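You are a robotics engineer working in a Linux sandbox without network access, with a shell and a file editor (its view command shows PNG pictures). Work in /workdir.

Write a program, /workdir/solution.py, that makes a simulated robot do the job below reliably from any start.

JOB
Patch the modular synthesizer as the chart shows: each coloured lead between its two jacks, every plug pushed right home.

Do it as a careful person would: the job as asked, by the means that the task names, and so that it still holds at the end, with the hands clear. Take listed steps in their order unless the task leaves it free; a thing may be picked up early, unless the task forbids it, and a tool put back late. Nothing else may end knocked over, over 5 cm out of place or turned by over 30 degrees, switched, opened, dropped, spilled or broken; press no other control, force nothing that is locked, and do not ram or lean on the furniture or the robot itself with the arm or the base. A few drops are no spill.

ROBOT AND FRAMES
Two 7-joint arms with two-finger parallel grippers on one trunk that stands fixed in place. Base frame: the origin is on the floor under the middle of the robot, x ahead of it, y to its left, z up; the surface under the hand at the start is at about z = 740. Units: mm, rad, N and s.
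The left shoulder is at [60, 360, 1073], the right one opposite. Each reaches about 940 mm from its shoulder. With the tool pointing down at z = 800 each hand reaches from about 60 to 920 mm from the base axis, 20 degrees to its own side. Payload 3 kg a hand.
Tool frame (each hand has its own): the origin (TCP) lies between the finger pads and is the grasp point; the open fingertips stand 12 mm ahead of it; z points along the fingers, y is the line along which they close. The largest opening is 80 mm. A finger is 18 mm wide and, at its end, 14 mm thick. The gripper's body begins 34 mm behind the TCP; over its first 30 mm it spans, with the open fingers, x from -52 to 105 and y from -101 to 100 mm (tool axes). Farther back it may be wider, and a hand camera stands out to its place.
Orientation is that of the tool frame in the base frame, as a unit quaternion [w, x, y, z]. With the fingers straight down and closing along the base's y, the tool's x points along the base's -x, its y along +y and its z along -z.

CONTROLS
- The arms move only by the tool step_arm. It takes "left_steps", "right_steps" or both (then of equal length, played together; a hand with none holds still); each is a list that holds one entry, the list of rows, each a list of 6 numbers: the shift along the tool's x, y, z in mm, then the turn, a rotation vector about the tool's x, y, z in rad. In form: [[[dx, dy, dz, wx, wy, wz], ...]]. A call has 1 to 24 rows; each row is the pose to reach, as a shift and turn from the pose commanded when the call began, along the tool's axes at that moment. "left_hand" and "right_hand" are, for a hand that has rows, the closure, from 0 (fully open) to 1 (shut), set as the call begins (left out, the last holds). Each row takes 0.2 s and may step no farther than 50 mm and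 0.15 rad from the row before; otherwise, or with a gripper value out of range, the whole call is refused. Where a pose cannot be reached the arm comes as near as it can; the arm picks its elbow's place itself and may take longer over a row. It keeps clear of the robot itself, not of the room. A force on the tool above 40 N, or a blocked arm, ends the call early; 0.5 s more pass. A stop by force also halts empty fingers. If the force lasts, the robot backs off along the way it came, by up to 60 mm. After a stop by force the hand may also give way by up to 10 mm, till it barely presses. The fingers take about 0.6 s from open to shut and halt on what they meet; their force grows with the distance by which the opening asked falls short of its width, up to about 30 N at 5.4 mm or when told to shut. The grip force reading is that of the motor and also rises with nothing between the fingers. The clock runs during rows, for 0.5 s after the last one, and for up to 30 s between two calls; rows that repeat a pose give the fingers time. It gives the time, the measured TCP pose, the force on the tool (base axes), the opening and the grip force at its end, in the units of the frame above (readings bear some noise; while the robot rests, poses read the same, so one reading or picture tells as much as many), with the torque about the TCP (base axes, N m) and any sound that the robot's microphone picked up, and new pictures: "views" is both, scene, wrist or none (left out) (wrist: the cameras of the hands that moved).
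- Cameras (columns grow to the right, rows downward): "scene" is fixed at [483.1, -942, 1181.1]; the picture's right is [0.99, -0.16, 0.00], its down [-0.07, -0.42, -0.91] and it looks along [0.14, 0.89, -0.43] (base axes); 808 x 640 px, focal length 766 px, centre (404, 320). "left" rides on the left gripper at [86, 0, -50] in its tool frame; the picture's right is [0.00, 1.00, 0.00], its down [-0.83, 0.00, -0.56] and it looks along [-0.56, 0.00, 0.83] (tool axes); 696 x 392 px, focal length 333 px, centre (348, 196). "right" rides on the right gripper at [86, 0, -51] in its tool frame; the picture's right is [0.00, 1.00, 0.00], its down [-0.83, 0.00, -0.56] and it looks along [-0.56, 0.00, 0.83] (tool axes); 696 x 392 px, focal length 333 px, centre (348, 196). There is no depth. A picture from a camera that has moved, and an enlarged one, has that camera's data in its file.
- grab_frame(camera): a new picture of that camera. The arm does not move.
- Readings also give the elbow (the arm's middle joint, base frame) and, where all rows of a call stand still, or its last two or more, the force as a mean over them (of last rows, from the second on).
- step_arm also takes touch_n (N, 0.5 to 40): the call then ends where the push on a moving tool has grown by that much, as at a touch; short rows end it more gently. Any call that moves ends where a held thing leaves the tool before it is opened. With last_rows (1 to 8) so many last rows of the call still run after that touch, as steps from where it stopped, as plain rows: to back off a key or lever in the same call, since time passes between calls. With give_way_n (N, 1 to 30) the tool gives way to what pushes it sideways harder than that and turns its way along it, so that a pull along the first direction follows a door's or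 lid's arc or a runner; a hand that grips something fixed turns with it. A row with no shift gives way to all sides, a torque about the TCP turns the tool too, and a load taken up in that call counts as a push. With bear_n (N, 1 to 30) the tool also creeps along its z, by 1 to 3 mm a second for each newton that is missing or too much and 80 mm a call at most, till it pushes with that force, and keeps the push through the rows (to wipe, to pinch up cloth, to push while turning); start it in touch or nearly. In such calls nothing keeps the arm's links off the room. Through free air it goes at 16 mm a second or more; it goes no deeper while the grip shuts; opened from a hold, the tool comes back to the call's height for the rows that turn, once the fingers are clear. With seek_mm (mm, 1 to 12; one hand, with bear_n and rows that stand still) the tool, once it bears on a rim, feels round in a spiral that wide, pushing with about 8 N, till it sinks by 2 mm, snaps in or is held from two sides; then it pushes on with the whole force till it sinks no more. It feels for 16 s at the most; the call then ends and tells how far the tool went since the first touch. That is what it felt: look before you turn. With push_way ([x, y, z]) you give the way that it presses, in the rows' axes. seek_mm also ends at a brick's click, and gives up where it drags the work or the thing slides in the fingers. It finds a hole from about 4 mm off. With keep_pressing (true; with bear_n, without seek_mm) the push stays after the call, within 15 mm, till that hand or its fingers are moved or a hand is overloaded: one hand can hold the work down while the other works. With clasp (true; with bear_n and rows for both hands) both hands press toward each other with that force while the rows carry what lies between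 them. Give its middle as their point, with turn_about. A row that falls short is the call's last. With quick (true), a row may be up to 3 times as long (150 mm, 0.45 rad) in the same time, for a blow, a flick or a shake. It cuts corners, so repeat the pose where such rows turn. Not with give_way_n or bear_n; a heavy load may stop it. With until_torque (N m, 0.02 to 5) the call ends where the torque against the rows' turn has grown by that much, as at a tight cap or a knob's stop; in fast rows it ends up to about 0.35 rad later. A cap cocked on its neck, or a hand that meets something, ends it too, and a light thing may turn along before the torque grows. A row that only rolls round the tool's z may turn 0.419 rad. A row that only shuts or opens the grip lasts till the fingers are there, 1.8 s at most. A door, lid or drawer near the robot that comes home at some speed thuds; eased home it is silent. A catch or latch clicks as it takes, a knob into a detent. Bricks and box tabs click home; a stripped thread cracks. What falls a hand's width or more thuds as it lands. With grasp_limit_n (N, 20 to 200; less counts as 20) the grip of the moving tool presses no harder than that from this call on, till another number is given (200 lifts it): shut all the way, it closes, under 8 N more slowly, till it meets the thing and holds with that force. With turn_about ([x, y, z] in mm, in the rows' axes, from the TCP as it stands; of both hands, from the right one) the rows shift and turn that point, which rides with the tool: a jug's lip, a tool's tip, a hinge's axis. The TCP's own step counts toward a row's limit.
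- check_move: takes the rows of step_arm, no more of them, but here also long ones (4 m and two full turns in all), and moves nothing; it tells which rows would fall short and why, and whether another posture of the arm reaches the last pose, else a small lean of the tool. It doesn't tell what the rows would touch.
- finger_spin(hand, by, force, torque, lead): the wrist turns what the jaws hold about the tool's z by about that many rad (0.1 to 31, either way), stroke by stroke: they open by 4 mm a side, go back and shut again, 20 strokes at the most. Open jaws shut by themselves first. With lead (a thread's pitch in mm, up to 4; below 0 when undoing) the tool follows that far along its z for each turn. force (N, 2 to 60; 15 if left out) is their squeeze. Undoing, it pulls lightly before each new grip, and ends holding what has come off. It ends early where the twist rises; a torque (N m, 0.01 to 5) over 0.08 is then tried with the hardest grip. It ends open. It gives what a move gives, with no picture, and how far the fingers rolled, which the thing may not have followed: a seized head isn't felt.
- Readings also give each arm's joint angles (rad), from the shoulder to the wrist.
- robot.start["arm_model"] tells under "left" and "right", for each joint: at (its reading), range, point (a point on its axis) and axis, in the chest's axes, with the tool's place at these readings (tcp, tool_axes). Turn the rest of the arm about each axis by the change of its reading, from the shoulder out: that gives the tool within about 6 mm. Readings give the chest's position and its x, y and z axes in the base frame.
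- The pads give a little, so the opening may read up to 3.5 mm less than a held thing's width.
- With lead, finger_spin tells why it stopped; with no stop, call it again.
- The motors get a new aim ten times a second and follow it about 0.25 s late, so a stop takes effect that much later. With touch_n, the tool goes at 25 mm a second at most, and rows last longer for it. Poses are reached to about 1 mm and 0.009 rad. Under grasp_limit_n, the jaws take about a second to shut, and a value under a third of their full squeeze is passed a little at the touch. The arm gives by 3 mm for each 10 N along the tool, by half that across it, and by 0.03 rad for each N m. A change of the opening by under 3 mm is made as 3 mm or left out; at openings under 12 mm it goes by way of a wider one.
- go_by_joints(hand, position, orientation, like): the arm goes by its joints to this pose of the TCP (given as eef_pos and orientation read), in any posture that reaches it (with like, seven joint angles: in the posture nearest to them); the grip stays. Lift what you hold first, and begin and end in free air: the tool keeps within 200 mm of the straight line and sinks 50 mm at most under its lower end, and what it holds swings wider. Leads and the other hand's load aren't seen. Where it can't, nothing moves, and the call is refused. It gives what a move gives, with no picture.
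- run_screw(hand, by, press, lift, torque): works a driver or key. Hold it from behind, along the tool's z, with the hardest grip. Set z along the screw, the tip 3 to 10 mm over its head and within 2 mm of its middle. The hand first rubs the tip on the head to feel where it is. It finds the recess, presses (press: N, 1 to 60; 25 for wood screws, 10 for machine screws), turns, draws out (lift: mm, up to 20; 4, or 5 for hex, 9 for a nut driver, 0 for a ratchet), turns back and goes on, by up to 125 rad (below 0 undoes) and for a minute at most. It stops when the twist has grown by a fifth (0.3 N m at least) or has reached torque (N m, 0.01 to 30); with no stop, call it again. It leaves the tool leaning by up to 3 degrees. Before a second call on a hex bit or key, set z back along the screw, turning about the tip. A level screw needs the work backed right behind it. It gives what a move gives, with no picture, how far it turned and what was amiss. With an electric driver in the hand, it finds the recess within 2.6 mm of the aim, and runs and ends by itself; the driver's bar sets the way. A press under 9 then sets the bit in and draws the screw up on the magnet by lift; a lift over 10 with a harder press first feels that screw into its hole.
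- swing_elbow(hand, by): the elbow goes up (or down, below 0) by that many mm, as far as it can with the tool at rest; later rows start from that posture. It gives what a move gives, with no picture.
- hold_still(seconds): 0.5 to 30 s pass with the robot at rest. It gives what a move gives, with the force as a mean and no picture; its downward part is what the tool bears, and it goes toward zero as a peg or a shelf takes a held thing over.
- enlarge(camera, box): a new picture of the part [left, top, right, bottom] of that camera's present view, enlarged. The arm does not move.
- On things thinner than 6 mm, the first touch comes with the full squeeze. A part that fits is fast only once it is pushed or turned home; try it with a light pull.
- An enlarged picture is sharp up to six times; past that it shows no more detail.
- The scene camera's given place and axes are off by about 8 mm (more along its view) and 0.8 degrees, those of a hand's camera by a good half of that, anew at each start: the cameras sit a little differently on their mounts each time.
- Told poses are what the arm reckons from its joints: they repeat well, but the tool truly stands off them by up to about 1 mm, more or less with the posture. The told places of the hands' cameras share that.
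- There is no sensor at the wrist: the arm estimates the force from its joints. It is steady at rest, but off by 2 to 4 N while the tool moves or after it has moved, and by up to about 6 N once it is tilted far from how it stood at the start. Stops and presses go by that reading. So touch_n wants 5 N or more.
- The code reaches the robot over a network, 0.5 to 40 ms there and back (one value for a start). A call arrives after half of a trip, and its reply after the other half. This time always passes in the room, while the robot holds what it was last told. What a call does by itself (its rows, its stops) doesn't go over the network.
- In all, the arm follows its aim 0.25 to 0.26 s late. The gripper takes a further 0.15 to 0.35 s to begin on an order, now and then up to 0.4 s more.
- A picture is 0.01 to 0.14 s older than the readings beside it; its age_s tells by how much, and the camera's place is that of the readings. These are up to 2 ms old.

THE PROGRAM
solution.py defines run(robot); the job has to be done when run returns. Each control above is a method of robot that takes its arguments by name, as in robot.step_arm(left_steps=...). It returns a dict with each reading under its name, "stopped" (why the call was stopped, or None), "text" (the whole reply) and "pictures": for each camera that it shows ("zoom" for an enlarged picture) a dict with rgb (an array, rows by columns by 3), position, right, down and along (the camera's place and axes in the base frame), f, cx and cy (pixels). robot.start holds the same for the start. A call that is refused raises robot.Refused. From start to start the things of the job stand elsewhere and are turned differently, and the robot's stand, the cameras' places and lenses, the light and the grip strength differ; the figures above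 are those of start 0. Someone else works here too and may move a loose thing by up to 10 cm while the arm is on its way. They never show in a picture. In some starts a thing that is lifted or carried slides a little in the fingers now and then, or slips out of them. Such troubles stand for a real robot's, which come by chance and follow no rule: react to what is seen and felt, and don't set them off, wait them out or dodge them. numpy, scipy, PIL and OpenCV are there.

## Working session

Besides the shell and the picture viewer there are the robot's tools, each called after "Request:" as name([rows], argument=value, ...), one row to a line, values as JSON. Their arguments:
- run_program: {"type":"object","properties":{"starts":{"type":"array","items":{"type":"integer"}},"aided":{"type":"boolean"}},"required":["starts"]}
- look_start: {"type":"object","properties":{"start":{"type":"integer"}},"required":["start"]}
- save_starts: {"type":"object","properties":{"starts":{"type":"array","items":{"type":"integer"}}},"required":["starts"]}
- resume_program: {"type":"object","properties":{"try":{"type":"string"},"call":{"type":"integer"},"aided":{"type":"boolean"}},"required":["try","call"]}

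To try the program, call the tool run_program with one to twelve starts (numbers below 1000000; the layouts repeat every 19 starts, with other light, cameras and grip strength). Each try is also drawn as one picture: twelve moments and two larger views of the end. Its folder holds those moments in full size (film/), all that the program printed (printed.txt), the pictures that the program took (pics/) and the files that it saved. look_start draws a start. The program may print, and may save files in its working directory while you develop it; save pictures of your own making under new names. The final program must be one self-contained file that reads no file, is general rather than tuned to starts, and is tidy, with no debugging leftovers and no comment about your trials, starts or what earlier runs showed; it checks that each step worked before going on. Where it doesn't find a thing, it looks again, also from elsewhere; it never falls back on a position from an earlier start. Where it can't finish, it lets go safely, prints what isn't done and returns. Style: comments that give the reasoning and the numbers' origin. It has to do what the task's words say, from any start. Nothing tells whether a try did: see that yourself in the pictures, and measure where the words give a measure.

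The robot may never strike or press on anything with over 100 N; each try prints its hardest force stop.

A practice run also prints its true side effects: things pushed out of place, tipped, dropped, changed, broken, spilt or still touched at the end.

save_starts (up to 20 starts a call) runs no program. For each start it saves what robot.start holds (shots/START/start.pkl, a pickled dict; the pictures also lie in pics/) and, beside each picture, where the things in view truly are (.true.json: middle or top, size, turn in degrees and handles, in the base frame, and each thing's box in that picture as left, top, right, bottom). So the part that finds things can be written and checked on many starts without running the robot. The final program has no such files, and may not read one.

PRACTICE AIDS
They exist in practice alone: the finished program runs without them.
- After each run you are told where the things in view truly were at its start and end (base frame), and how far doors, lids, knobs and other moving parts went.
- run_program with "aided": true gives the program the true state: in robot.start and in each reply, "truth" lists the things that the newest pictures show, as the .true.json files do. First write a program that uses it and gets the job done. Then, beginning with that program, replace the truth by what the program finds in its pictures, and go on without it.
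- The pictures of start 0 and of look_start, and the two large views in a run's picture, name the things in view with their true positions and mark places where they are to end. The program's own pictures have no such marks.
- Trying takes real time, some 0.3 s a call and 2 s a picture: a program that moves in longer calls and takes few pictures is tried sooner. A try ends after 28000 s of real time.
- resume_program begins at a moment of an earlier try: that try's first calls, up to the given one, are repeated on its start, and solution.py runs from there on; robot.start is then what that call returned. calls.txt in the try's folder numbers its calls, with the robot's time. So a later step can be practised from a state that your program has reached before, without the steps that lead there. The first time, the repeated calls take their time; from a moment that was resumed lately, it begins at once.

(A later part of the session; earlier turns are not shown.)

Request:
run_program(starts=[0,2,3,5,10,12])

```text
start 0: the program ran to its end; ended at 2048 s after 1196 calls; force stops 3, the hardest at 46 N; side effects: none; picture: runs/016_start0/film.png
truly, at the start (base frame, mm): blue patch lead middle [555.0, 276.0, 743.0]; blue plug middle [475.0, 323.0, 746.0], turned 56.0 degrees; blue plug middle [453.0, 292.0, 746.0], turned 56.0 degrees; yellow patch lead middle [615.0, 226.0, 743.0]; yellow plug middle [517.0, 248.0, 746.0], turned 88.0 degrees; yellow plug middle [516.0, 210.0, 746.0], turned 88.0 degrees; purple patch lead middle [606.0, 121.0, 743.0]; purple plug middle [515.0, 163.0, 746.0], turned 76.0 degrees; purple plug middle [506.0, 126.0, 746.0], turned 76.0 degrees; green patch lead middle [605.0, -245.0, 743.0]; green plug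 middle [536.0, -174.0, 746.0], turned 81.0 degrees; green plug middle [530.0, -212.0, 746.0], turned 81.0 degrees; orange patch lead middle [600.0, -383.0, 743.0]; orange plug middle [510.0, -340.0, 746.0], turned 75.0 degrees; orange plug middle [500.0, -376.0, 746.0], turned 75.0 degrees; red patch lead middle [693.0, -442.0, 743.0]
truly, at the end (base frame, mm): blue patch lead middle [608.0, -139.0, 820.0]; blue plug middle [611.0, -193.0, 803.0], turned 33.0 degrees; blue plug middle [605.0, -125.0, 803.0], turned -48.0 degrees; yellow patch lead middle [557.0, 138.0, 796.0]; yellow plug middle [615.0, 183.0, 803.0], turned -81.0 degrees; yellow plug middle [538.0, 165.0, 749.0], turned 33.0 degrees; purple patch lead middle [584.0, -15.0, 830.0]; purple plug middle [596.0, -23.0, 803.0], turned -99.0 degrees; purple plug middle [602.0, -91.0, 803.0], turned -66.0 degrees; green patch lead middle [561.0, 99.0, 807.0]; green plug middle [590.0, 44.0, 803.0], turned 172.0 degrees; green plug middle [581.0, 146.0, 803.0], turned -68.0 degrees; orange patch lead middle [591.0, -73.0, 854.0]; orange plug middle [643.0, -156.0, 803.0], turned -77.0 degrees; orange plug middle [629.0, 13.0, 803.0], turned -66.0 degrees; red patch lead middle [581.0, -12.0, 829.0]
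seated 11

start 2: the program ran to its end; ended at 2343 s after 1376 calls; force stops 2, the hardest at 40 N; side effects: none; picture: runs/016_start2/film.png
truly, at the start (base frame, mm): blue patch lead middle [572.0, 361.0, 743.0]; blue plug middle [506.0, 436.0, 746.0], turned 52.0 degrees; blue plug middle [482.0, 406.0, 746.0], turned 52.0 degrees; yellow patch lead middle [686.0, 349.0, 743.0]; yellow plug middle [595.0, 390.0, 746.0], turned 77.0 degrees; yellow plug middle [586.0, 352.0, 746.0], turned 77.0 degrees; purple patch lead middle [643.0, 119.0, 743.0]; purple plug middle [563.0, 180.0, 746.0], turned 63.0 degrees; purple plug middle [546.0, 146.0, 746.0], turned 63.0 degrees; green patch lead middle [591.0, -169.0, 743.0]; green plug middle [491.0, -170.0, 746.0], turned 101.0 degrees; green plug middle [498.0, -207.0, 746.0], turned 101.0 degrees; orange patch lead middle [595.0, -280.0, 743.0]; orange plug middle [500.0, -311.0, 746.0], turned 119.0 degrees; orange plug middle [518.0, -344.0, 746.0], turned 119.0 degrees; red patch lead middle [752.0, -446.0, 743.0]
truly, at the end (base frame, mm): blue patch lead middle [443.0, -59.0, 789.0]; blue plug middle [416.0, -44.0, 756.0], turned -139.0 degrees; blue plug middle [543.0, -104.0, 803.0], turned -66.0 degrees; yellow patch lead middle [585.0, 293.0, 743.0]; yellow plug middle [585.0, 393.0, 746.0], turned 10.0 degrees; yellow plug middle [567.0, 388.0, 746.0], turned -2.0 degrees; purple patch lead middle [548.0, -20.0, 814.0]; purple plug middle [587.0, -12.0, 803.0], turned -101.0 degrees; purple plug middle [557.0, -74.0, 803.0], turned -103.0 degrees; green patch lead middle [602.0, 121.0, 785.0]; green plug middle [599.0, 134.0, 746.0], turned 26.0 degrees; orange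 patch lead middle [570.0, -303.0, 743.0]; orange plug middle [484.0, -350.0, 746.0], turned 128.0 degrees; orange plug middle [494.0, -366.0, 746.0], turned 120.0 degrees; red patch lead middle [557.0, 79.0, 783.0]; red plug middle [631.0, 80.0, 803.0], turned -118.0 degrees
truly, parts that move: oscillator tune knob turns from 0 (shut) to 270 (open) degrees: 135 at the start, 135 to 135 on the way, 135 at the end; amplifier gain knob turns from 0 (shut) to 270 (open) degrees: 135 at the start, 135 to 135 on the way, 135 at the end; filter peak knob turns from 0 (shut) to 270 (open) degrees: 135 at the start, 135 to 135 on the way, 135 at the end; sequencer tempo knob turns from 0 (shut) to 270 (open) degrees: 135 at the start, 135 to 135 on the way, 135 at the end; envelope decay knob turns from 0 (shut) to 270 (open) degrees: 135 at the start, 135 to 135 on the way, 135 at the end; modulator rate knob turns from 0 (shut) to 270 (open) degrees: 135 at the start, 135 to 135 on the way, 135 at the end
seated 5

start 3: the program ran to its end; ended at 2631 s after 1384 calls; force stops 7, the hardest at 61 N; side effects: wj synth was pushed out of place; wj synth is still touched; pressed on wallx+ with the arm or base; picture: runs/016_start3/film.png
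truly, at the start (base frame, mm): blue patch lead middle [676.0, 404.0, 743.0]; blue plug middle [576.0, 418.0, 746.0], turned 92.0 degrees; blue plug middle [578.0, 380.0, 746.0], turned 92.0 degrees; yellow patch lead middle [540.0, 261.0, 743.0]; yellow plug middle [459.0, 270.0, 746.0], turned 66.0 degrees; yellow plug middle [443.0, 235.0, 746.0], turned 66.0 degrees; purple patch lead middle [628.0, 229.0, 743.0]; purple plug middle [536.0, 241.0, 746.0], turned 81.0 degrees; purple plug middle [530.0, 203.0, 746.0], turned 81.0 degrees; green patch lead middle [579.0, -247.0, 743.0]; green plug middle [477.0, -238.0, 746.0], turned 109.0 degrees; green plug middle [489.0, -274.0, 746.0], turned 109.0 degrees; orange patch lead middle [732.0, -347.0, 743.0]; orange plug middle [634.0, -325.0, 746.0], turned 89.0 degrees; orange plug middle [633.0, -363.0, 746.0], turned 89.0 degrees; red patch lead middle [606.0, -427.0, 743.0]
truly, at the end (base frame, mm): blue patch lead middle [392.0, 81.0, 847.0]; blue plug middle [363.0, 104.0, 799.0], turned 11.0 degrees; blue plug middle [289.0, 57.0, 809.0], turned 83.0 degrees; yellow patch lead middle [563.0, 103.0, 785.0]; yellow plug middle [489.0, 70.0, 803.0], turned 54.0 degrees; purple patch lead middle [287.0, 43.0, 802.0]; purple plug middle [350.0, 90.0, 804.0], turned -110.0 degrees; purple plug middle [356.0, 32.0, 798.0], turned -174.0 degrees; green patch lead middle [477.0, 66.0, 831.0]; green plug middle [519.0, 110.0, 803.0], turned -140.0 degrees; green plug middle [418.0, 98.0, 802.0], turned 44.0 degrees; orange patch lead middle [300.0, 81.0, 809.0]; orange plug middle [219.0, 38.0, 801.0], turned 58.0 degrees; orange plug middle [388.0, 58.0, 802.0], turned -151.0 degrees; red patch lead middle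 [363.0, 70.0, 824.0]; red plug middle [451.0, 102.0, 802.0], turned -138.0 degrees
truly, parts that move: sequencer tempo knob turns from 0 (shut) to 270 (open) degrees: 135 at the start, 135 to 135 on the way, 135 at the end; oscillator tune knob turns from 0 (shut) to 270 (open) degrees: 135 at the start, 135 to 135 on the way, 135 at the end; envelope decay knob turns from 0 (shut) to 270 (open) degrees: 135 at the start, 135 to 135 on the way, 135 at the end; modulator rate knob turns from 0 (shut) to 270 (open) degrees: 135 at the start, 135 to 135 on the way, 135 at the end
seated 0

start 5: the program ran to its end; ended at 2476 s after 1483 calls; force stops 1, the hardest at 40 N; side effects: none; picture: runs/016_start5/film.png
truly, at the start (base frame, mm): blue patch lead middle [864.0, 348.0, 743.0]; blue plug middle [788.0, 413.0, 746.0], turned 60.0 degrees; blue plug middle [769.0, 380.0, 746.0], turned 60.0 degrees; yellow patch lead middle [609.0, 293.0, 743.0]; yellow plug middle [513.0, 263.0, 746.0], turned 119.0 degrees; yellow plug middle [532.0, 229.0, 746.0], turned 119.0 degrees; purple patch lead middle [847.0, 244.0, 743.0]; purple plug middle [755.0, 282.0, 746.0], turned 78.0 degrees; purple plug middle [747.0, 245.0, 746.0], turned 78.0 degrees; green patch lead middle [647.0, -316.0, 743.0]; green plug middle [552.0, -284.0, 746.0], turned 83.0 degrees; green plug middle [547.0, -322.0, 746.0], turned 83.0 degrees; orange patch lead middle [844.0, -417.0, 743.0]; orange plug middle [752.0, -376.0, 746.0], turned 76.0 degrees; orange plug middle [743.0, -413.0, 746.0], turned 76.0 degrees; red patch lead middle [704.0, -425.0, 743.0]
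truly, at the end (base frame, mm): blue patch lead middle [635.0, -162.0, 799.0]; blue plug middle [597.0, -128.0, 754.0], turned 142.0 degrees; blue plug middle [658.0, -175.0, 806.0], turned 56.0 degrees; yellow patch lead middle [606.0, 158.0, 793.0]; yellow plug middle [689.0, 132.0, 803.0], turned 97.0 degrees; yellow plug middle [528.0, 76.0, 747.0], turned 5.0 degrees; purple patch lead middle [626.0, -109.0, 806.0]; purple plug middle [658.0, -141.0, 803.0], turned -89.0 degrees; purple plug middle [657.0, -73.0, 803.0], turned 66.0 degrees; green patch lead middle [661.0, 34.0, 817.0]; green plug middle [653.0, 97.0, 803.0], turned -45.0 degrees; green plug middle [655.0, -5.0, 803.0], turned -148.0 degrees; orange patch lead middle [605.0, -48.0, 783.0]; orange plug middle [509.0, -92.0, 746.0], turned 50.0 degrees; orange plug middle [692.0, -38.0, 803.0], turned -100.0 degrees; red patch lead middle [688.0, -66.0, 812.0]
truly, parts that move: modulator rate knob turns from 0 (shut) to 270 (open) degrees: 135 at the start, 135 to 135 on the way, 135 at the end; filter peak knob turns from 0 (shut) to 270 (open) degrees: 135 at the start, 135 to 135 on the way, 135 at the end; envelope decay knob turns from 0 (shut) to 270 (open) degrees: 135 at the start, 135 to 135 on the way, 135 at the end; oscillator tune knob turns from 0 (shut) to 270 (open) degrees: 135 at the start, 135 to 135 on the way, 135 at the end; sequencer tempo knob turns from 0 (shut) to 270 (open) degrees: 135 at the start, 135 to 135 on the way, 135 at the end; amplifier gain knob turns from 0 (shut) to 270 (open) degrees: 135 at the start, 135 to 135 on the way, 135 at the end
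seated 9

start 10: the program ran to its end; ended at 29 s after 25 calls; force stops 0; side effects: none; picture: runs/016_start10/film.png
truly, at the start (base frame, mm): blue patch lead middle [749.0, 422.0, 743.0]; blue plug middle [662.0, 472.0, 746.0], turned 71.0 degrees; blue plug middle [649.0, 436.0, 746.0], turned 71.0 degrees; yellow patch lead middle [613.0, 264.0, 743.0]; yellow plug middle [513.0, 254.0, 746.0], turned 106.0 degrees; yellow plug middle [523.0, 218.0, 746.0], turned 106.0 degrees; purple patch lead middle [825.0, 284.0, 743.0]; purple plug middle [725.0, 285.0, 746.0], turned 100.0 degrees; purple plug middle [731.0, 247.0, 746.0], turned 100.0 degrees; green patch lead middle [639.0, -207.0, 743.0]; green plug middle [541.0, -228.0, 746.0], turned 113.0 degrees; green plug middle [556.0, -263.0, 746.0], turned 113.0 degrees; orange patch lead middle [867.0, -380.0, 743.0]; orange plug middle [779.0, -333.0, 746.0], turned 73.0 degrees; orange plug middle [768.0, -370.0, 746.0], turned 73.0 degrees; red patch lead middle [770.0, -418.0, 743.0]
truly, at the end (base frame, mm): blue patch lead middle [749.0, 422.0, 743.0]; blue plug middle [662.0, 472.0, 746.0], turned 71.0 degrees; blue plug middle [649.0, 436.0, 746.0], turned 71.0 degrees; yellow patch lead middle [613.0, 264.0, 743.0]; yellow plug middle [513.0, 254.0, 746.0], turned 106.0 degrees; yellow plug middle [523.0, 218.0, 746.0], turned 106.0 degrees; purple patch lead middle [825.0, 284.0, 743.0]; purple plug middle [725.0, 285.0, 746.0], turned 100.0 degrees; purple plug middle [731.0, 247.0, 746.0], turned 100.0 degrees; green patch lead middle [639.0, -207.0, 743.0]; green plug middle [541.0, -228.0, 746.0], turned 113.0 degrees; green plug middle [556.0, -263.0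, 746.0], turned 113.0 degrees; orange patch lead middle [867.0, -380.0, 743.0]; orange plug middle [779.0, -333.0, 746.0], turned 73.0 degrees; orange plug middle [768.0, -370.0, 746.0], turned 73.0 degrees; red patch lead middle [770.0, -418.0, 743.0]
CRASH ^^
    return umr_maximum(a, axis, None, out, keepdims, initial, where)
ValueError: zero-size array to reduction operation maximum which has no identity

seated 0

start 12: the program ran to its end; ended at 1920 s after 1218 calls; force stops 0; side effects: none; picture: runs/016_start12/film.png
truly, at the start (base frame, mm): blue patch lead middle [628.0, 310.0, 743.0]; blue plug middle [548.0, 259.0, 746.0], turned 121.0 degrees; blue plug middle [567.0, 226.0, 746.0], turned 121.0 degrees; yellow patch lead middle [756.0, 283.0, 743.0]; yellow plug middle [659.0, 307.0, 746.0], turned 87.0 degrees; yellow plug middle [657.0, 269.0, 746.0], turned 87.0 degrees; purple patch lead middle [638.0, 92.0, 743.0]; purple plug middle [558.0, 152.0, 746.0], turned 64.0 degrees; purple plug middle [541.0, 118.0, 746.0], turned 64.0 degrees; green patch lead middle [644.0, -214.0, 791.0]; green plug middle [579.0, -184.0, 746.0], turned 85.0 degrees; green plug middle [576.0, -222.0, 746.0], turned 85.0 degrees; orange patch lead middle [722.0, -325.0, 743.0]; orange plug middle [630.0, -363.0, 746.0], turned 123.0 degrees; orange plug middle [650.0, -394.0, 746.0], turned 123.0 degrees; red patch lead middle [653.0, -456.0, 743.0]
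truly, at the end (base frame, mm): blue patch lead middle [571.0, -243.0, 778.0]; blue plug middle [674.0, -251.0, 803.0], turned -77.0 degrees; blue plug middle [504.0, -221.0, 749.0], turned 0.0 degrees; yellow plug middle [664.0, 282.0, 746.0], turned 100.0 degrees; yellow plug middle [661.0, 264.0, 746.0], turned 91.0 degrees; purple patch lead middle [588.0, -100.0, 839.0]; purple plug middle [644.0, -153.0, 803.0], turned 130.0 degrees; purple plug middle [625.0, -88.0, 803.0], turned 170.0 degrees; green patch lead middle [552.0, 10.0, 807.0]; green plug middle [605.0, -23.0, 803.0], turned 107.0 degrees; green plug middle [575.0, 75.0, 803.0], turned -55.0 degrees; orange patch lead middle [722.0, -325.0, 743.0]; orange plug middle [630.0, -363.0, 746.0], turned 123.0 degrees; orange plug middle [650.0, -395.0, 746.0], turned 123.0 degrees; red patch lead middle [530.0, 5.0, 787.0]; red plug middle [595.0, 10.0, 803.0], turned -67.0 degrees
seated 6
```

```bash
cd /workdir; python3 dev/sum.py 016_start0 016_start2 016_start10; grep -A12 Traceback runs/016_start10/log.txt | tail -12
```

```text
#### 016_start0
PANEL [606.4  -1.9 792.3] 1.2090603702450682 {'left': (array
r1 c25 purple a- j11 L 493 127 745 167 0 plug PIN !! stopped in row 14 (right hand): the force on the tool passed its limit at 40 N (
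r2 c64 purple a- j11 L 472 122 745 155 0 plug PIN !! stopped in row 17 (right hand): the force on the tool passed its limit at 40 N (
r3 c103 green a- j1 R 518 -209 745 171 0 plug PIN [in T 0.41] {pressed True}
r4 c166 green a1 j6 L 404 117 745 -126 0 plug  [in T -0.78] {pressed True}
r5 c212 blue a- j15 L 443 296 745 145 0 plug  !! stopped (left hand): the arm was blocked (forearm on something outside)
r6 c236 blue a- j12 R 377 -85 745 -166 0 plug  [in F 5.7] {pressed True}
r7 c286 blue a12 j15 R 431 -196 745 -169 0 plug  [in T -0.88] {pressed True}
r8 c330 purple a- j8 R 447 -75 745 -175 0 plug  [in F 5.69] {pressed True}
r9 c378 purple a8 j11 R 425 4 745 178 0 plug  [in F 3.9] {pressed True}
r10 c426 yellow a- j3 L 504 214 745 174 0 plug PIN !! stopped in row 2 (right hand): the force on the tool passed its limit at 46 N (t
r11 c457 red a- j5 R 594 -493 745 -162 0 plug  [in F 4.23] {pressed True}
r12 c506 red a5 j- R 487 -99 747 -107 -40 plug 
r13 c523 red a5 j10 R 394 -10 745 -156 0 plug  [in F 3.63] {pressed True}
r14 c569 orange a- j7 R 489 -372 745 165 0 plug  [in T 0.69] {pressed True}
r15 c615 orange a7 j13 R 479 -134 745 -111 -30 plug  !! the orange plug does not sit right in the right hand
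r16 c646 orange a7 j- L 494 -46 746 -146 -20 plug  !! the orange lead is not where it was
r17 c660 orange a7 j13 R 422 -11 745 137 0 plug  [in F 4.03] {pressed True}
r18 c713 yellow a- j3 L 438 245 745 132 0 plug  !! stopped (left hand): the arm was blocked (forearm on something outside)
r19 c738 yellow a- j3 L 430 228 745 163 0 plug  !! stopped (left hand): the arm was blocked (forearm on something outside)
r20 c762 yellow a- j3 L 435 228 745 162 0 plug  !! stopped (left hand): the arm was blocked (forearm on something outside)
r21 c786 yellow a- j3 L 426 223 745 171 0 plug  !! stopped (left hand): the arm was blocked !! in recovery stopped in row 3 (left hand): the arm was blocked (forearm on someth !! in recovery stopped in row 3 (left hand): the arm was blocked (forearm on someth !! in recovery stopped in row 3 (left hand): the arm was blocked (forearm on someth
r22 c806 !! stopped in row 3 (left hand): the arm was blocked (forearm on something outside) !! in recovery stopped in row 4 (left hand): the arm was blocked (forearm on someth !! in recovery stopped in row 3 (left hand): the arm was blocked (forearm on someth !! in recovery stopped in row 4 (left hand): the arm was blocked (forearm on someth
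r23 c814 !! stopped in row 3 (left hand): the arm was blocked !! in recovery stopped in row 4 (left hand): the arm was blocked (forearm on someth !! in recovery stopped in row 3 (left hand): the arm was blocked (forearm on someth !! in recovery stopped in row 4 (left hand): the arm was blocked (forearm on someth
r24 c822 yellow a- j2 R 431 -60 745 -97 0 plug  [in F 5.07] {pressed True}
r25 c871 yellow a2 j3 L 459 147 745 -110 -30 plug  !! stopped (left hand): the arm was blocked (forearm on something outside) !! in recovery stopped in row 3 (left hand): the arm was blocked !! in recovery stopped in row 2 (left hand): the arm was blocked (forearm on someth !! in recovery stopped in row 2 (left hand): the arm was blocked (forearm on someth
r26 c892 !! stopped in row 3 (left hand): the arm was blocked (forearm on something outside) !! in recovery stopped in row 4 (left hand): the arm was blocked (forearm on someth !! in recovery stopped in row 4 (left hand): the arm was blocked (forearm on someth !! in recovery stopped in row 2 (left hand): the arm was blocked
r27 c900 !! stopped in row 2 (left hand): the arm was blocked !! in recovery stopped in row 2 (left hand): the arm was blocked (forearm on someth !! in recovery stopped in row 2 (left hand): the arm was blocked (forearm on someth !! in recovery stopped in row 4 (left hand): the arm was blocked (forearm on someth
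r28 c908 !! stopped in row 2 (left hand): the arm was blocked (forearm on something outside) !! in recovery stopped in row 4 (left hand): the arm was blocked (forearm on someth !! in recovery stopped in row 2 (left hand): the arm was blocked !! in recovery stopped in row 4 (left hand): the arm was blocked (forearm on someth
r29 c916 !! stopped in row 2 (left hand): the arm was blocked (forearm on something outside) !! in recovery stopped in row 2 (left hand): the arm was blocked (forearm on someth !! in recovery stopped in row 4 (left hand): the arm was blocked (forearm on someth !! in recovery stopped in row 3 (left hand): the arm was blocked (forearm on someth
r30 c925 !! stopped in row 3 (left hand): the arm was blocked (forearm on something outside) !! in recovery stopped in row 4 (left hand): the arm was blocked (forearm on someth !! in recovery stopped in row 3 (left hand): the arm was blocked (forearm on someth !! in recovery stopped in row 4 (left hand): the arm was blocked (forearm on someth
r31 c933 !! stopped in row 3 (left hand): the arm was blocked (forearm on something outside) !! in recovery stopped in row 3 (left hand): the arm was blocked (forearm on someth !! in recovery stopped in row 3 (left hand): the arm was blocked !! in recovery stopped in row 3 (left hand): the arm was blocked (forearm on someth
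r32 c941 !! stopped in row 2 (left hand): the arm was blocked (forearm on something outside) !! in recovery stopped in row 4 (left hand): the arm was blocked (forearm on someth !! in recovery stopped in row 3 (left hand): the arm was blocked (forearm on someth !! in recovery stopped in row 2 (left hand): the arm was blocked (forearm on someth
r33 c949 yellow a2 j- -  [in F 1.1] {pressed True}
r34 c997 yellow a2 j- -  [in F 3.99] {pressed True} (chk 13 m1.0 z-1.9 s1.0) (chk 15 m0.89 z-1.8 s1.0)
r35 c1046 yellow a2 j- -  [in F 4.96] {pressed True} (chk 13 m1.0 z-1.7 s1.0) (chk 15 m0.89 z-1.7 s1.0)
r36 c1095 yellow a2 j- -  [in F 4.6] {pressed True} (chk 13 m1.0 z-1.8 s1.0) (chk 15 m0.91 z-1.8 s1.0)
r37 c1144 yellow a2 j- -  [in F 5.66] {pressed True} (chk 8 m0.36 z-1. s1.0) (chk 13 m0.98 z-2.2 s1.0) (chk 15 m0.91 z-2.2 s1.0)
WALL 590.0
END seated [1, 2, 5, 6, 7, 8, 10, 11, 12, 13, 15] real 5072 
#### 016_start2
PANEL [680.5  -5.8 792.3] -1.0303900175680794 {'left': (arra
r1 c25 purple a- j11 L 536 150 745 151 0 plug PIN !! stopped (left hand): the arm was blocked (forearm on something outside)
r2 c65 purple a- j8 R 496 -87 745 -136 0 plug PIN !! the purple plug does not sit right in the right hand
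r3 c110 green a- j1 R 479 -171 745 -169 0 plug PIN [in F 2.86] {pressed True}
r4 c178 green a1 j6 L 491 143 745 153 0 plug  !! stopped (left hand): the arm was blocked (forearm on something outside)
r5 c203 green a1 j6 L 481 158 745 144 0 plug  !! stopped (left hand): the arm was blocked (forearm on something outside) !! in recovery stopped in row 3 (left hand): the arm was blocked !! in recovery stopped in row 3 (left hand): the arm was blocked !! in recovery stopped in row 2 (left hand): the arm was blocked
r6 c223 green a1 j6 L 523 125 745 129 0 plug  !! stopped (left hand): the arm was blocked (forearm on something outside)
r7 c246 green a1 j6 L 482 157 745 111 0 plug  !! stopped (left hand): the arm was blocked (forearm on something outside) !! in recovery stopped in row 3 (left hand): the arm was blocked !! in recovery stopped in row 2 (left hand): the arm was blocked !! in recovery stopped in row 3 (left hand): the arm was blocked (forearm on someth
r8 c266 !! stopped in row 2 (left hand): the arm was blocked !! in recovery stopped in row 3 (left hand): the arm was blocked !! in recovery stopped in row 3 (left hand): the arm was blocked !! in recovery stopped in row 2 (left hand): the arm was blocked
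r9 c274 !! stopped in row 3 (left hand): the arm was blocked !! in recovery stopped in row 2 (left hand): the arm was blocked !! in recovery stopped in row 3 (left hand): the arm was blocked (forearm on someth !! in recovery stopped in row 2 (left hand): the arm was blocked
r10 c282 !! stopped in row 2 (left hand): the arm was blocked (forearm on something outside) !! in recovery stopped in row 2 (left hand): the arm was blocked !! in recovery stopped in row 2 (left hand): the arm was blocked !! in recovery stopped in row 3 (left hand): the arm was blocked (forearm on someth
r11 c290 !! stopped in row 2 (left hand): the arm was blocked !! in recovery stopped in row 4 (left hand): the arm was blocked (forearm on someth !! in recovery stopped in row 3 (left hand): the arm was blocked !! in recovery stopped in row 2 (left hand): the arm was blocked
r12 c298 !! stopped in row 2 (left hand): the arm was blocked !! in recovery stopped in row 2 (left hand): the arm was blocked !! in recovery stopped in row 3 (left hand): the arm was blocked (forearm on someth !! in recovery stopped in row 3 (left hand): the arm was blocked (forearm on someth
r13 c306 green a1 j6 R 490 96 745 118 0 plug  !! the green plug does not sit right in the right hand
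r14 c336 green a1 j6 L 507 150 745 -148 0 plug  !! stopped (left hand): the arm was blocked (forearm on something outside)
r15 c359 green a1 j6 L 503 156 745 -156 0 plug  [in F 11.16] [in F 10.41] [in F 14.99] [in F 14.13] !! the green plug did not go into its jack
r16 c417 green a1 j- -  [in F 5.54] {pressed True}
r17 c456 green a1 j- -  [in F 5.28] {pressed True}
r18 c496 green a1 j- -  [in F 4.25] {pressed True}
r19 c536 green a1 j- -  [in F 4.0] {pressed True}
r20 c576 purple a- j8 R 486 -100 745 120 0 plug  [in F 2.19] {pressed True}
r21 c626 purple a8 j11 L 510 -5 745 95 0 plug  !! stopped (left hand): the arm was blocked (forearm on something outside) !! in recovery stopped in row 3 (left hand): the arm was blocked (forearm on someth !! in recovery stopped in row 3 (left hand): the arm was blocked (forearm on someth !! in recovery stopped in row 3 (left hand): the arm was blocked (forearm on someth
r22 c647 !! stopped in row 2 (left hand): the arm was blocked (forearm on something outside) !! in recovery stopped in row 4 (left hand): the arm was blocked (forearm on someth !! in recovery stopped in row 3 (left hand): the arm was blocked (forearm on someth !! in recovery stopped in row 3 (left hand): the arm was blocked (forearm on someth
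r23 c655 !! stopped in row 2 (left hand): the arm was blocked !! in recovery stopped in row 3 (left hand): the arm was blocked (forearm on someth !! in recovery stopped in row 3 (left hand): the arm was blocked (forearm on someth !! in recovery stopped in row 4 (left hand): the arm was blocked (forearm on someth
r24 c663 !! stopped in row 2 (left hand): the arm was blocked (forearm on something outside) !! in recovery stopped in row 4 (left hand): the arm was blocked (forearm on someth !! in recovery stopped in row 3 (left hand): the arm was blocked (forearm on someth !! in recovery stopped in row 3 (left hand): the arm was blocked (forearm on someth
r25 c671 purple a8 j11 L 530 57 745 75 0 plug  !! stopped (left hand): the arm was blocked (forearm on something outside)
r26 c694 purple a8 j11 R 474 -8 745 126 0 plug  [in F 3.51] {pressed True}
r27 c741 blue a- j15 L 472 413 745 142 0 plug  !! stopped (left hand): the arm was blocked (forearm on something outside)
r28 c765 blue a- j12 R 517 -66 745 -141 0 plug PIN !! the blue plug does not sit right in the right hand
r29 c813 blue a- j12 R 510 -218 745 161 0 plug PIN [in F 1.37] {pressed True}
r30 c881 blue a12 j15 L 493 -124 745 152 0 plug  !! stopped in row 7 (left hand): the arm was blocked (forearm on something outside) !! in recovery stopped in row 1 (left hand): the arm was blocked (forearm on someth !! in recovery stopped in row 3 (left hand): the arm was blocked (forearm on someth !! in recovery stopped in row 3 (left hand): the arm was blocked (forearm on someth
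r31 c919 !! stopped in row 3 (left hand): the arm was blocked !! in recovery stopped in row 4 (left hand): the arm was blocked (forearm on someth !! in recovery stopped in row 3 (left hand): the arm was blocked (forearm on someth !! in recovery stopped in row 3 (left hand): the arm was blocked (forearm on someth
r32 c927 !! stopped in row 2 (left hand): the arm was blocked (forearm on something outside) !! in recovery stopped in row 3 (left hand): the arm was blocked (forearm on someth !! in recovery stopped in row 4 (left hand): the arm was blocked (forearm on someth !! in recovery stopped in row 3 (left hand): the arm was blocked (forearm on someth
r33 c935 !! stopped in row 2 (left hand): the arm was blocked !! in recovery stopped in row 3 (left hand): the arm was blocked (forearm on someth !! in recovery stopped in row 3 (left hand): the arm was blocked (forearm on someth !! in recovery stopped in row 3 (left hand): the arm was blocked
r34 c943 blue a12 j15 L 468 -138 745 -138 0 plug  !! stopped in row 7 (left hand): the arm was blocked (forearm on something outside) !! in recovery stopped in row 4 (left hand): the arm was blocked !! in recovery stopped in row 3 (left hand): the arm was blocked (forearm on someth !! in recovery stopped in row 3 (left hand): the arm was blocked (forearm on someth
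r35 c981 !! stopped in row 3 (left hand): the arm was blocked (forearm on something outside) !! in recovery stopped in row 3 (left hand): the arm was blocked (forearm on someth !! in recovery stopped in row 3 (left hand): the arm was blocked (forearm on someth !! in recovery stopped in row 4 (left hand): the arm was blocked (forearm on someth
r36 c989 blue a12 j15 L 497 -116 745 173 0 plug  !! stopped in row 7 (left hand): the arm was blocked (forearm on something outside) !! in recovery stopped in row 4 (left hand): the arm was blocked (forearm on someth !! in recovery stopped in row 3 (left hand): the arm was blocked (forearm on someth !! in recovery stopped in row 3 (left hand): the arm was blocked (forearm on someth
r37 c1027 !! stopped in row 2 (left hand): the arm was blocked (forearm on something outside) !! in recovery stopped in row 3 (left hand): the arm was blocked (forearm on someth !! in recovery stopped in row 3 (left hand): the arm was blocked (forearm on someth !! in recovery stopped in row 3 (left hand): the arm was blocked (forearm on someth
r38 c1035 blue a12 j15 R 394 -171 745 -129 0 plug  !! the blue plug does not sit right in the right hand
r39 c1065 blue a12 j15 R 364 -97 745 -141 0 plug  !! the blue lead is not where it was
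r40 c1079 blue a12 j15 L 389 -40 745 108 0 plug  !! the blue lead is not where it was
r41 c1093 blue a12 j15 L 392 -53 745 103 0 plug  !! the blue lead is not where it was
r42 c1107 blue a12 j15 R 369 -114 745 -139 0 plug  !! the blue lead is not where it was
r43 c1121 blue a12 j- R 399 -75 745 -81 0 plug  !! the blue lead is not where it was
r44 c1145 red a- j5 R 644 -420 745 178 0 plug  [in T -0.74] {pressed True}
r45 c1193 red a5 j10 L 446 164 745 140 0 plug  !! stopped (left hand): the arm was blocked (forearm on something outside) !! in recovery stopped in row 5 (left hand): the arm was blocked (forearm on someth !! in recovery stopped in row 3 (left hand): the arm was blocked (forearm on someth !! in recovery stopped in row 2 (left hand): the arm was blocked (forearm on someth
r46 c1214 !! stopped in row 2 (left hand): the arm was blocked !! in recovery stopped in row 4 (left hand): the arm was blocked (forearm on someth !! in recovery stopped in row 3 (left hand): the arm was blocked (forearm on someth !! in recovery stopped in row 2 (left hand): the arm was blocked (forearm on someth
r47 c1222 red a5 j10 L 425 159 745 123 0 plug  !! stopped in row 9 (left hand): the force on the tool passed its limit at 40 N (th
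r48 c1238 red a5 j- L 432 148 745 122 0 plug 
r49 c1255 red a5 j10 L 435 182 745 122 0 plug  !! stopped (left hand): the arm was blocked (forearm on something outside) !! in recovery stopped in row 2 (left hand): the arm was blocked (forearm on someth !! in recovery stopped in row 3 (left hand): the arm was blocked !! in recovery stopped in row 2 (left hand): the arm was blocked
r50 c1275 !! stopped in row 2 (left hand): the arm was blocked !! in recovery stopped in row 2 (left hand): the arm was blocked !! in recovery stopped in row 3 (left hand): the arm was blocked (forearm on someth !! in recovery stopped in row 2 (left hand): the arm was blocked (forearm on someth
r51 c1283 red a5 j10 L 498 218 745 92 0 plug  !! stopped (left hand): the arm was blocked (forearm on something outside)
r52 c1306 red a5 j10 L 443 175 745 148 0 plug  !! stopped in row 9 (left hand): the force on the tool passed its limit at 40 N (th
r53 c1322 red a5 j- L 454 167 746 148 0 plug 
r54 c1339 red a5 j10 L 454 204 745 132 0 plug  !! stopped (left hand): the arm was blocked (forearm on something outside) !! in recovery stopped in row 4 (left hand): the arm was blocked (forearm on someth !! in recovery stopped in row 2 (left hand): the arm was blocked (forearm on someth !! in recovery stopped in row 4 (left hand): the arm was blocked (forearm on someth
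r55 c1359 !! stopped in row 2 (left hand): the arm was blocked (forearm on something outside) !! in recovery stopped in row 4 (left hand): the arm was blocked (forearm on someth !! in recovery stopped in row 2 (left hand): the arm was blocked (forearm on someth !! in recovery stopped in row 4 (left hand): the arm was blocked (forearm on someth
r56 c1367 !! stopped in row 2 (left hand): the arm was blocked (forearm on something outside) !! in recovery stopped in row 4 (left hand): the arm was blocked (forearm on someth !! in recovery stopped in row 2 (left hand): the arm was blocked (forearm on someth !! in recovery stopped in row 4 (left hand): the arm was blocked (forearm on someth
WALL 592.0
END seated [1, 5, 8, 11, 12] real 5259 s
#### 016_start10
PANEL [736.7  -1.5 792.9] -4.153860402992784 {'left': (array
r1 c22
Traceback (most recent call last):
END seated [] real 49 s
  File "solution.py", line 1586, in run
    _run(robot)
    ~~~~^^^^^^^
  File "solution.py", line 1524, in run
    Job(robot).run()
    ~~~~~~~~~~~~~~^^
  File "solution.py", line 1517, in run
    self.patch()
    ~~~~~~~~~~^^
  File "solution.py", line 1506, in patch
    self.advance(colours)
    ~~~~~~~~~~~~^^^^^^^^^
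```

```bash
cd /workdir; grep -E "^    c(22[0-9]|23[0-5]) " runs/016_start0/log.txt | cut -c1-250; echo; grep -E "^    c(77[3-9]|78[0-9]|79[0-9]|80[0-8]) " runs/016_start0/log.txt | cut -c1-210 | tail -22; cat dev/kin.py; grep -A25 Traceback runs/016_start10/log.txt | tail -12
```

```text
    c220 t=389.9 aim L p=[443.2 297.6 787.4] F=[ 4.3 -1.6 -1.6] op=20.0 q=[ 0.   0.2  0.1  2.7 -0.2  0.2 -0.3] ey=347 {'left_hand': 0.75}  
    c222 t=391.9 straddle L p=[443.  298.3 767.3] F=[0.8 0.6 1.5] op=20.0 q=[ 0.1  0.3  0.1  2.7 -0.2  0.1 -0.3] ey=345   
    c223 t=394.2 straddle L p=[443.1 298.2 752.2] F=[ 2.3 -0.8 -0.1] op=20.0 q=[ 0.1  0.4  0.   2.7 -0.2  0.1 -0.3] ey=342 {'touch_n': 6}  stopped in row 9 (left hand): the force on the tool changed by as much as was asked; the commanded pose now lie
    c224 t=395.5 pick L p=[443.1 298.1 752.2] F=[ 2.1 -0.8  0.8] op=10.1 q=[ 0.1  0.4  0.   2.7 -0.2  0.1 -0.3] ey=342 {'left_hand': 1.0}  
    c225 t=398.9 lift L p=[ 443.5  298.4 1085.5] F=[4.3 0.7 0.1] op=10.1 q=[-0.  -0.5  0.2  2.5  0.1  1.1 -0.5] ey=347   
    c226 t=403.4 unwind L p=[ 613.5   72.7 1037.7] F=[ 2.3 -0.5  1.6] op=10.1 q=[-0.9  0.7  1.4  2.1 -0.2  0.6 -1.1] ey=489 {'hand': 'left'}  stopped (left hand): the arm was blocked (forearm on something outside); the commanded pose is now the measu
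    c228 t=404.9 lift L p=[ 613.6   72.9 1085.3] F=[ 0.  -0.7  3.2] op=10.1 q=[-1.   0.7  1.5  2.  -0.2  0.7 -1. ] ey=489   
    c229 t=406.6 lift L p=[ 613.4   72.2 1084.9] F=[ 0.3 -0.6  2.4] op=10.1 q=[-0.6  0.2  1.   2.   0.6  0.8 -1.6] ey=362 {'hand': 'left', 'by': 150}  
    c230 t=408.3 lift L p=[ 502.9   72.7 1085.5] F=[ 0.8 -1.6  1. ] op=10.1 q=[-0.6 -0.3  0.9  2.3  1.1  1.  -1.8] ey=276   
    c231 t=412.1 unwind L p=[ 382.1  220.3 1085.1] F=[ 3.7 -2.3 -0.1] op=10.1 q=[ 0.4 -0.6  0.   2.6  0.   1.1  0.4] ey=405 {'hand': 'left'}  
    c232 t=416.2 put_down L p=[384.6 -81.6 807.3] F=[1.7 0.8 0.5] op=10.1 q=[ 0.7  0.5  0.2  2.2 -0.2  0.5  1.1] ey=210   
    c233 t=419.3 put_down L p=[382.5 -80.6 756.6] F=[-0.1 -0.7  1. ] op=10.1 q=[ 0.7  0.6  0.2  2.2 -0.3  0.4  1.1] ey=188 {'touch_n': 6}  
    c234 t=420.7 put_down L p=[382.5 -80.6 756.6] F=[ 0.1 -0.8  1. ] op=30.2 q=[ 0.7  0.6  0.2  2.2 -0.3  0.4  1.1] ey=188 {'left_hand': 0.62}  
    c235 t=422.8 put_down L p=[382.8 -79.2 960.1] F=[1.9 0.2 0.2] op=30.2 q=[ 0.6  0.1  0.3  2.2 -0.1  0.8  1. ] ey=269   

    c783 t=1394.9 put_down L p=[420.6 220.1 756.2] F=[ 4.  -0.6  2.5] op=10.4 q=[-2.  -0.5  2.6  2.6  1.1  0.3 -0.4] ey=186 {'touch_n': 6}  
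    c784 t=1396.1 put_down L p=[420.5 220.  756.3] F=[ 4.3 -0.7  2.4] op=30.4 q=[-2.  -0.5  2.6  2.6  1.1  0.3 -0.4] ey=186 {'left_hand': 0.62}  
    c785 t=1398.7 put_down L p=[421.3 220.2 961.1] F=[ 1.2  0.5 -0.5] op=30.4 q=[-0.5 -0.5  1.   2.7  0.6  0.8 -0. ] ey=244   
    c786 t=1401.0 unwind L p=[ 430.1  420.5 1149.9] F=[2.3 0.5 2.5] op=30.4 q=[-0.2 -0.5  0.   2.3 -0.   1.5 -0.1] ey=349 {'hand': 'left'}  
    c787 t=1403.9 look_from L p=[ 560.   259.3 1048.7] F=[1.9 1.7 2.2] op=0.0 q=[-0.   0.3  0.2  1.7  0.1  1.7  0.2] ey=345 {'left_hand': 1.0, 'right_hand': 1.0}  
    c787 t=1403.9 look_from R p=[ 559.  -260.3 1050.6] F=[ 2.6  1.2 -0.3] op=0.0 q=[-0.   0.3  0.2  1.7  0.   1.7  0.2] ey=-347 {'left_hand': 1.0, 'right_hand': 1.0}  
    c790 t=1409.5 unwind R p=[ 430.3 -469.7 1150.4] F=[ 0.6 -1.2 -3.9] op=0.0 q=[-0.2 -0.4 -0.   2.3 -0.1  1.5 -0.2] ey=-349 {'hand': 'right'}  
    c791 t=1411.4 pick L p=[426.2 224.8 942.3] F=[1.3 0.3 1.3] op=0.0 q=[ 0.1 -0.3  0.3  2.7  0.1  0.7  0.1] ey=338   
    c792 t=1413.0 aim L p=[426.1 222.8 832.1] F=[ 1.7 -0.8  0.8] op=20.0 q=[ 0.1  0.1  0.3  2.8 -0.1  0.3  0.2] ey=331 {'left_hand': 0.75}  
    c794 t=1414.7 aim L p=[426.5 224.3 787.5] F=[2.  1.5 1.9] op=20.0 q=[ 0.1  0.3  0.2  2.7 -0.3  0.2  0.4] ey=326 {'left_hand': 0.75}  
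    c796 t=1416.5 straddle L p=[425.8 224.6 767.8] F=[ 2.5 -0.8  1.9] op=20.0 q=[ 0.2  0.3  0.1  2.7 -0.3  0.1  0.4] ey=319   
    c797 t=1418.8 straddle L p=[425.8 224.3 752.2] F=[1.7 0.3 1.5] op=20.0 q=[ 0.2  0.4  0.1  2.7 -0.3  0.1  0.4] ey=312 {'touch_n': 6}  stopped in row 9 (left hand): the force on the tool changed by as much as
    c798 t=1420.0 pick L p=[425.7 224.3 752.2] F=[1.7 0.1 0.9] op=10.4 q=[ 0.2  0.4  0.1  2.7 -0.3  0.1  0.4] ey=312 {'left_hand': 1.0}  
    c799 t=1423.3 lift L p=[ 425.2  226.8 1085.2] F=[0.7 0.2 1.8] op=10.4 q=[ 0.1 -0.5  0.2  2.5  0.1  1.1  0.1] ey=348   
    c800 t=1427.1 unwind L p=[ 487.    -4.2 1049.8] F=[-0.4  0.9  2.9] op=10.4 q=[-1.   0.8  1.6  2.4 -0.6  0.3 -0.5] ey=511 {'hand': 'left'}  stopped (left hand): the arm was blocked; the commanded pose is now
    c802 t=1428.3 lift L p=[ 483.7   -7.7 1061.1] F=[ 0.8 -1.9 -0.1] op=10.4 q=[-1.   0.8  1.7  2.4 -0.6  0.4 -0.5] ey=512   stopped in row 3 (left hand): the arm was blocked (forearm on something outside); the
    c803 t=1429.4 withdraw L p=[ 483.4   -7.7 1061.3] F=[-0.3 -1.8  0.6] op=20.3 q=[-1.   0.8  1.7  2.4 -0.6  0.4 -0.5] ey=512 {'left_hand': 0.75} ['heard: thud'] 
    c804 t=1431.2 withdraw L p=[ 480.8   -7.8 1063.2] F=[ 0.7 -1.7  2. ] op=20.3 q=[-1.   0.8  1.7  2.4 -0.5  0.3 -0.5] ey=504   stopped in row 3 (left hand): the arm was blocked (forearm on something outside);
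    c805 t=1432.1 withdraw L p=[ 480.8   -7.8 1063.2] F=[ 0.3 -1.7  1.8] op=20.3 q=[-1.   0.8  1.7  2.4 -0.5  0.3 -0.5] ey=504 {'left_hand': 0.75}  
    c806 t=1433.2 withdraw L p=[ 479.    -2.5 1069.1] F=[ 0.2 -2.4  1.7] op=20.3 q=[-1.1  0.8  1.7  2.4 -0.5  0.4 -0.5] ey=510   stopped in row 3 (left hand): the arm was blocked (forearm on something outside);
    c807 t=1435.0 look_from L p=[ 478.1    2.3 1069.3] F=[ 2.7 -0.9  2.9] op=0.0 q=[-1.1  0.7  1.7  2.4 -0.4  0.4 -0.6] ey=502 {'left_hand': 1.0, 'right_hand': 1.0}  stopped in row 3 (left hand): the arm was bl
    c807 t=1435.0 look_from R p=[ 433.4 -464.1 1148.6] F=[ 1.8  0.5 -2.2] op=0.0 q=[-0.2 -0.4 -0.   2.3 -0.   1.5 -0.2] ey=-349 {'left_hand': 1.0, 'right_hand': 1.0}  stopped in row 3 (left hand): the arm was b
import pickle,numpy as np
from scipy.spatial.transform import Rotation as Rot
np.set_printoptions(precision=2, suppress=True, linewidth=160)
st=pickle.load(open('/workdir/shots/0/start.pkl','rb'))
DOWN=np.diag([-1.,1,-1])
def Rz(a): return Rot.from_euler('z',a,degrees=True).as_matrix()
def Ry(a): return Rot.from_euler('y',a,degrees=True).as_matrix()
def Rx(a): return Rot.from_euler('x',a,degrees=True).as_matrix()
def rod(a,t):
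    K=np.array([[0,-a[2],a[1]],[a[2],0,-a[0]],[-a[1],a[0],0]]); return np.eye(3)+np.sin(t)*K+(1-np.cos(t))*K@K
class Arm:
    def __init__(s,h):
        m=st['arm_model'][h]; s.q0=np.array(m['at']); s.rng=np.array(m['range']); s.P=np.array(m['point'])+[0,0,1073]; s.A=np.array(m['axis']); s.A/=np.linalg.norm(s.A,axis=1)[:,None]
        s.tcp=np.array(m['tcp'])+[0,0,1073]; s.R=np.array(m['tool_axes']).T
    def fk(s,q):
        R=np.eye(3);t=np.zeros(3);Ps=[];As=[]
        for i in range(7):
            p=R@s.P[i]+t;a=R@s.A[i];Ps.append(p);As.append(a)
            M=rod(a,q[i]-s.q0[i]);R=M@R;t=M@(t-p)+p
        return R@s.tcp+t,R@s.R,np.array(Ps),np.array(As)
    def ik(s,p,R,q,n=60):
        q=q.copy()
        for _ in range(n):
            x,Q,P,A=s.fk(q)
            e=np.concatenate([(p-x)/300,Rot.from_matrix(R@Q.T).as_rotvec()])
            J=np.vstack([np.cross(A,x-P).T/300,A.T])
            if np.linalg.norm(e)<1e-3: break
            dq=J.T@np.linalg.solve(J@J.T+1e-3*np.eye(6),e); dq*=min(1,.2/np.abs(dq).max())
            q=np.clip(q+dq,s.rng[:,0],s.rng[:,1])
        return q,np.linalg.norm(e),np.linalg.svd(J)[1][-1],P[3]
    return _advance(self, colours)
  File "solution.py", line 1437, in advance
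    self.survey(colours)
    ~~~~~~~~~~~^^^^^^^^^
  File "solution.py", line 939, in survey
    arms.wall = find_wall(views[0], self.panel.table)
                ~~~~~~~~~^^^^^^^^^^^^^^^^^^^^^^^^^^^^
  File "solution.py", line 816, in find_wall
    return points[0, steps.argmax() + 2 if steps.max() > 0.1 else len(profile) - 1, 1]
                                           ~~~~~~~~~^^
    return umr_maximum(a, axis, None, out, keepdims, initial, where)
```

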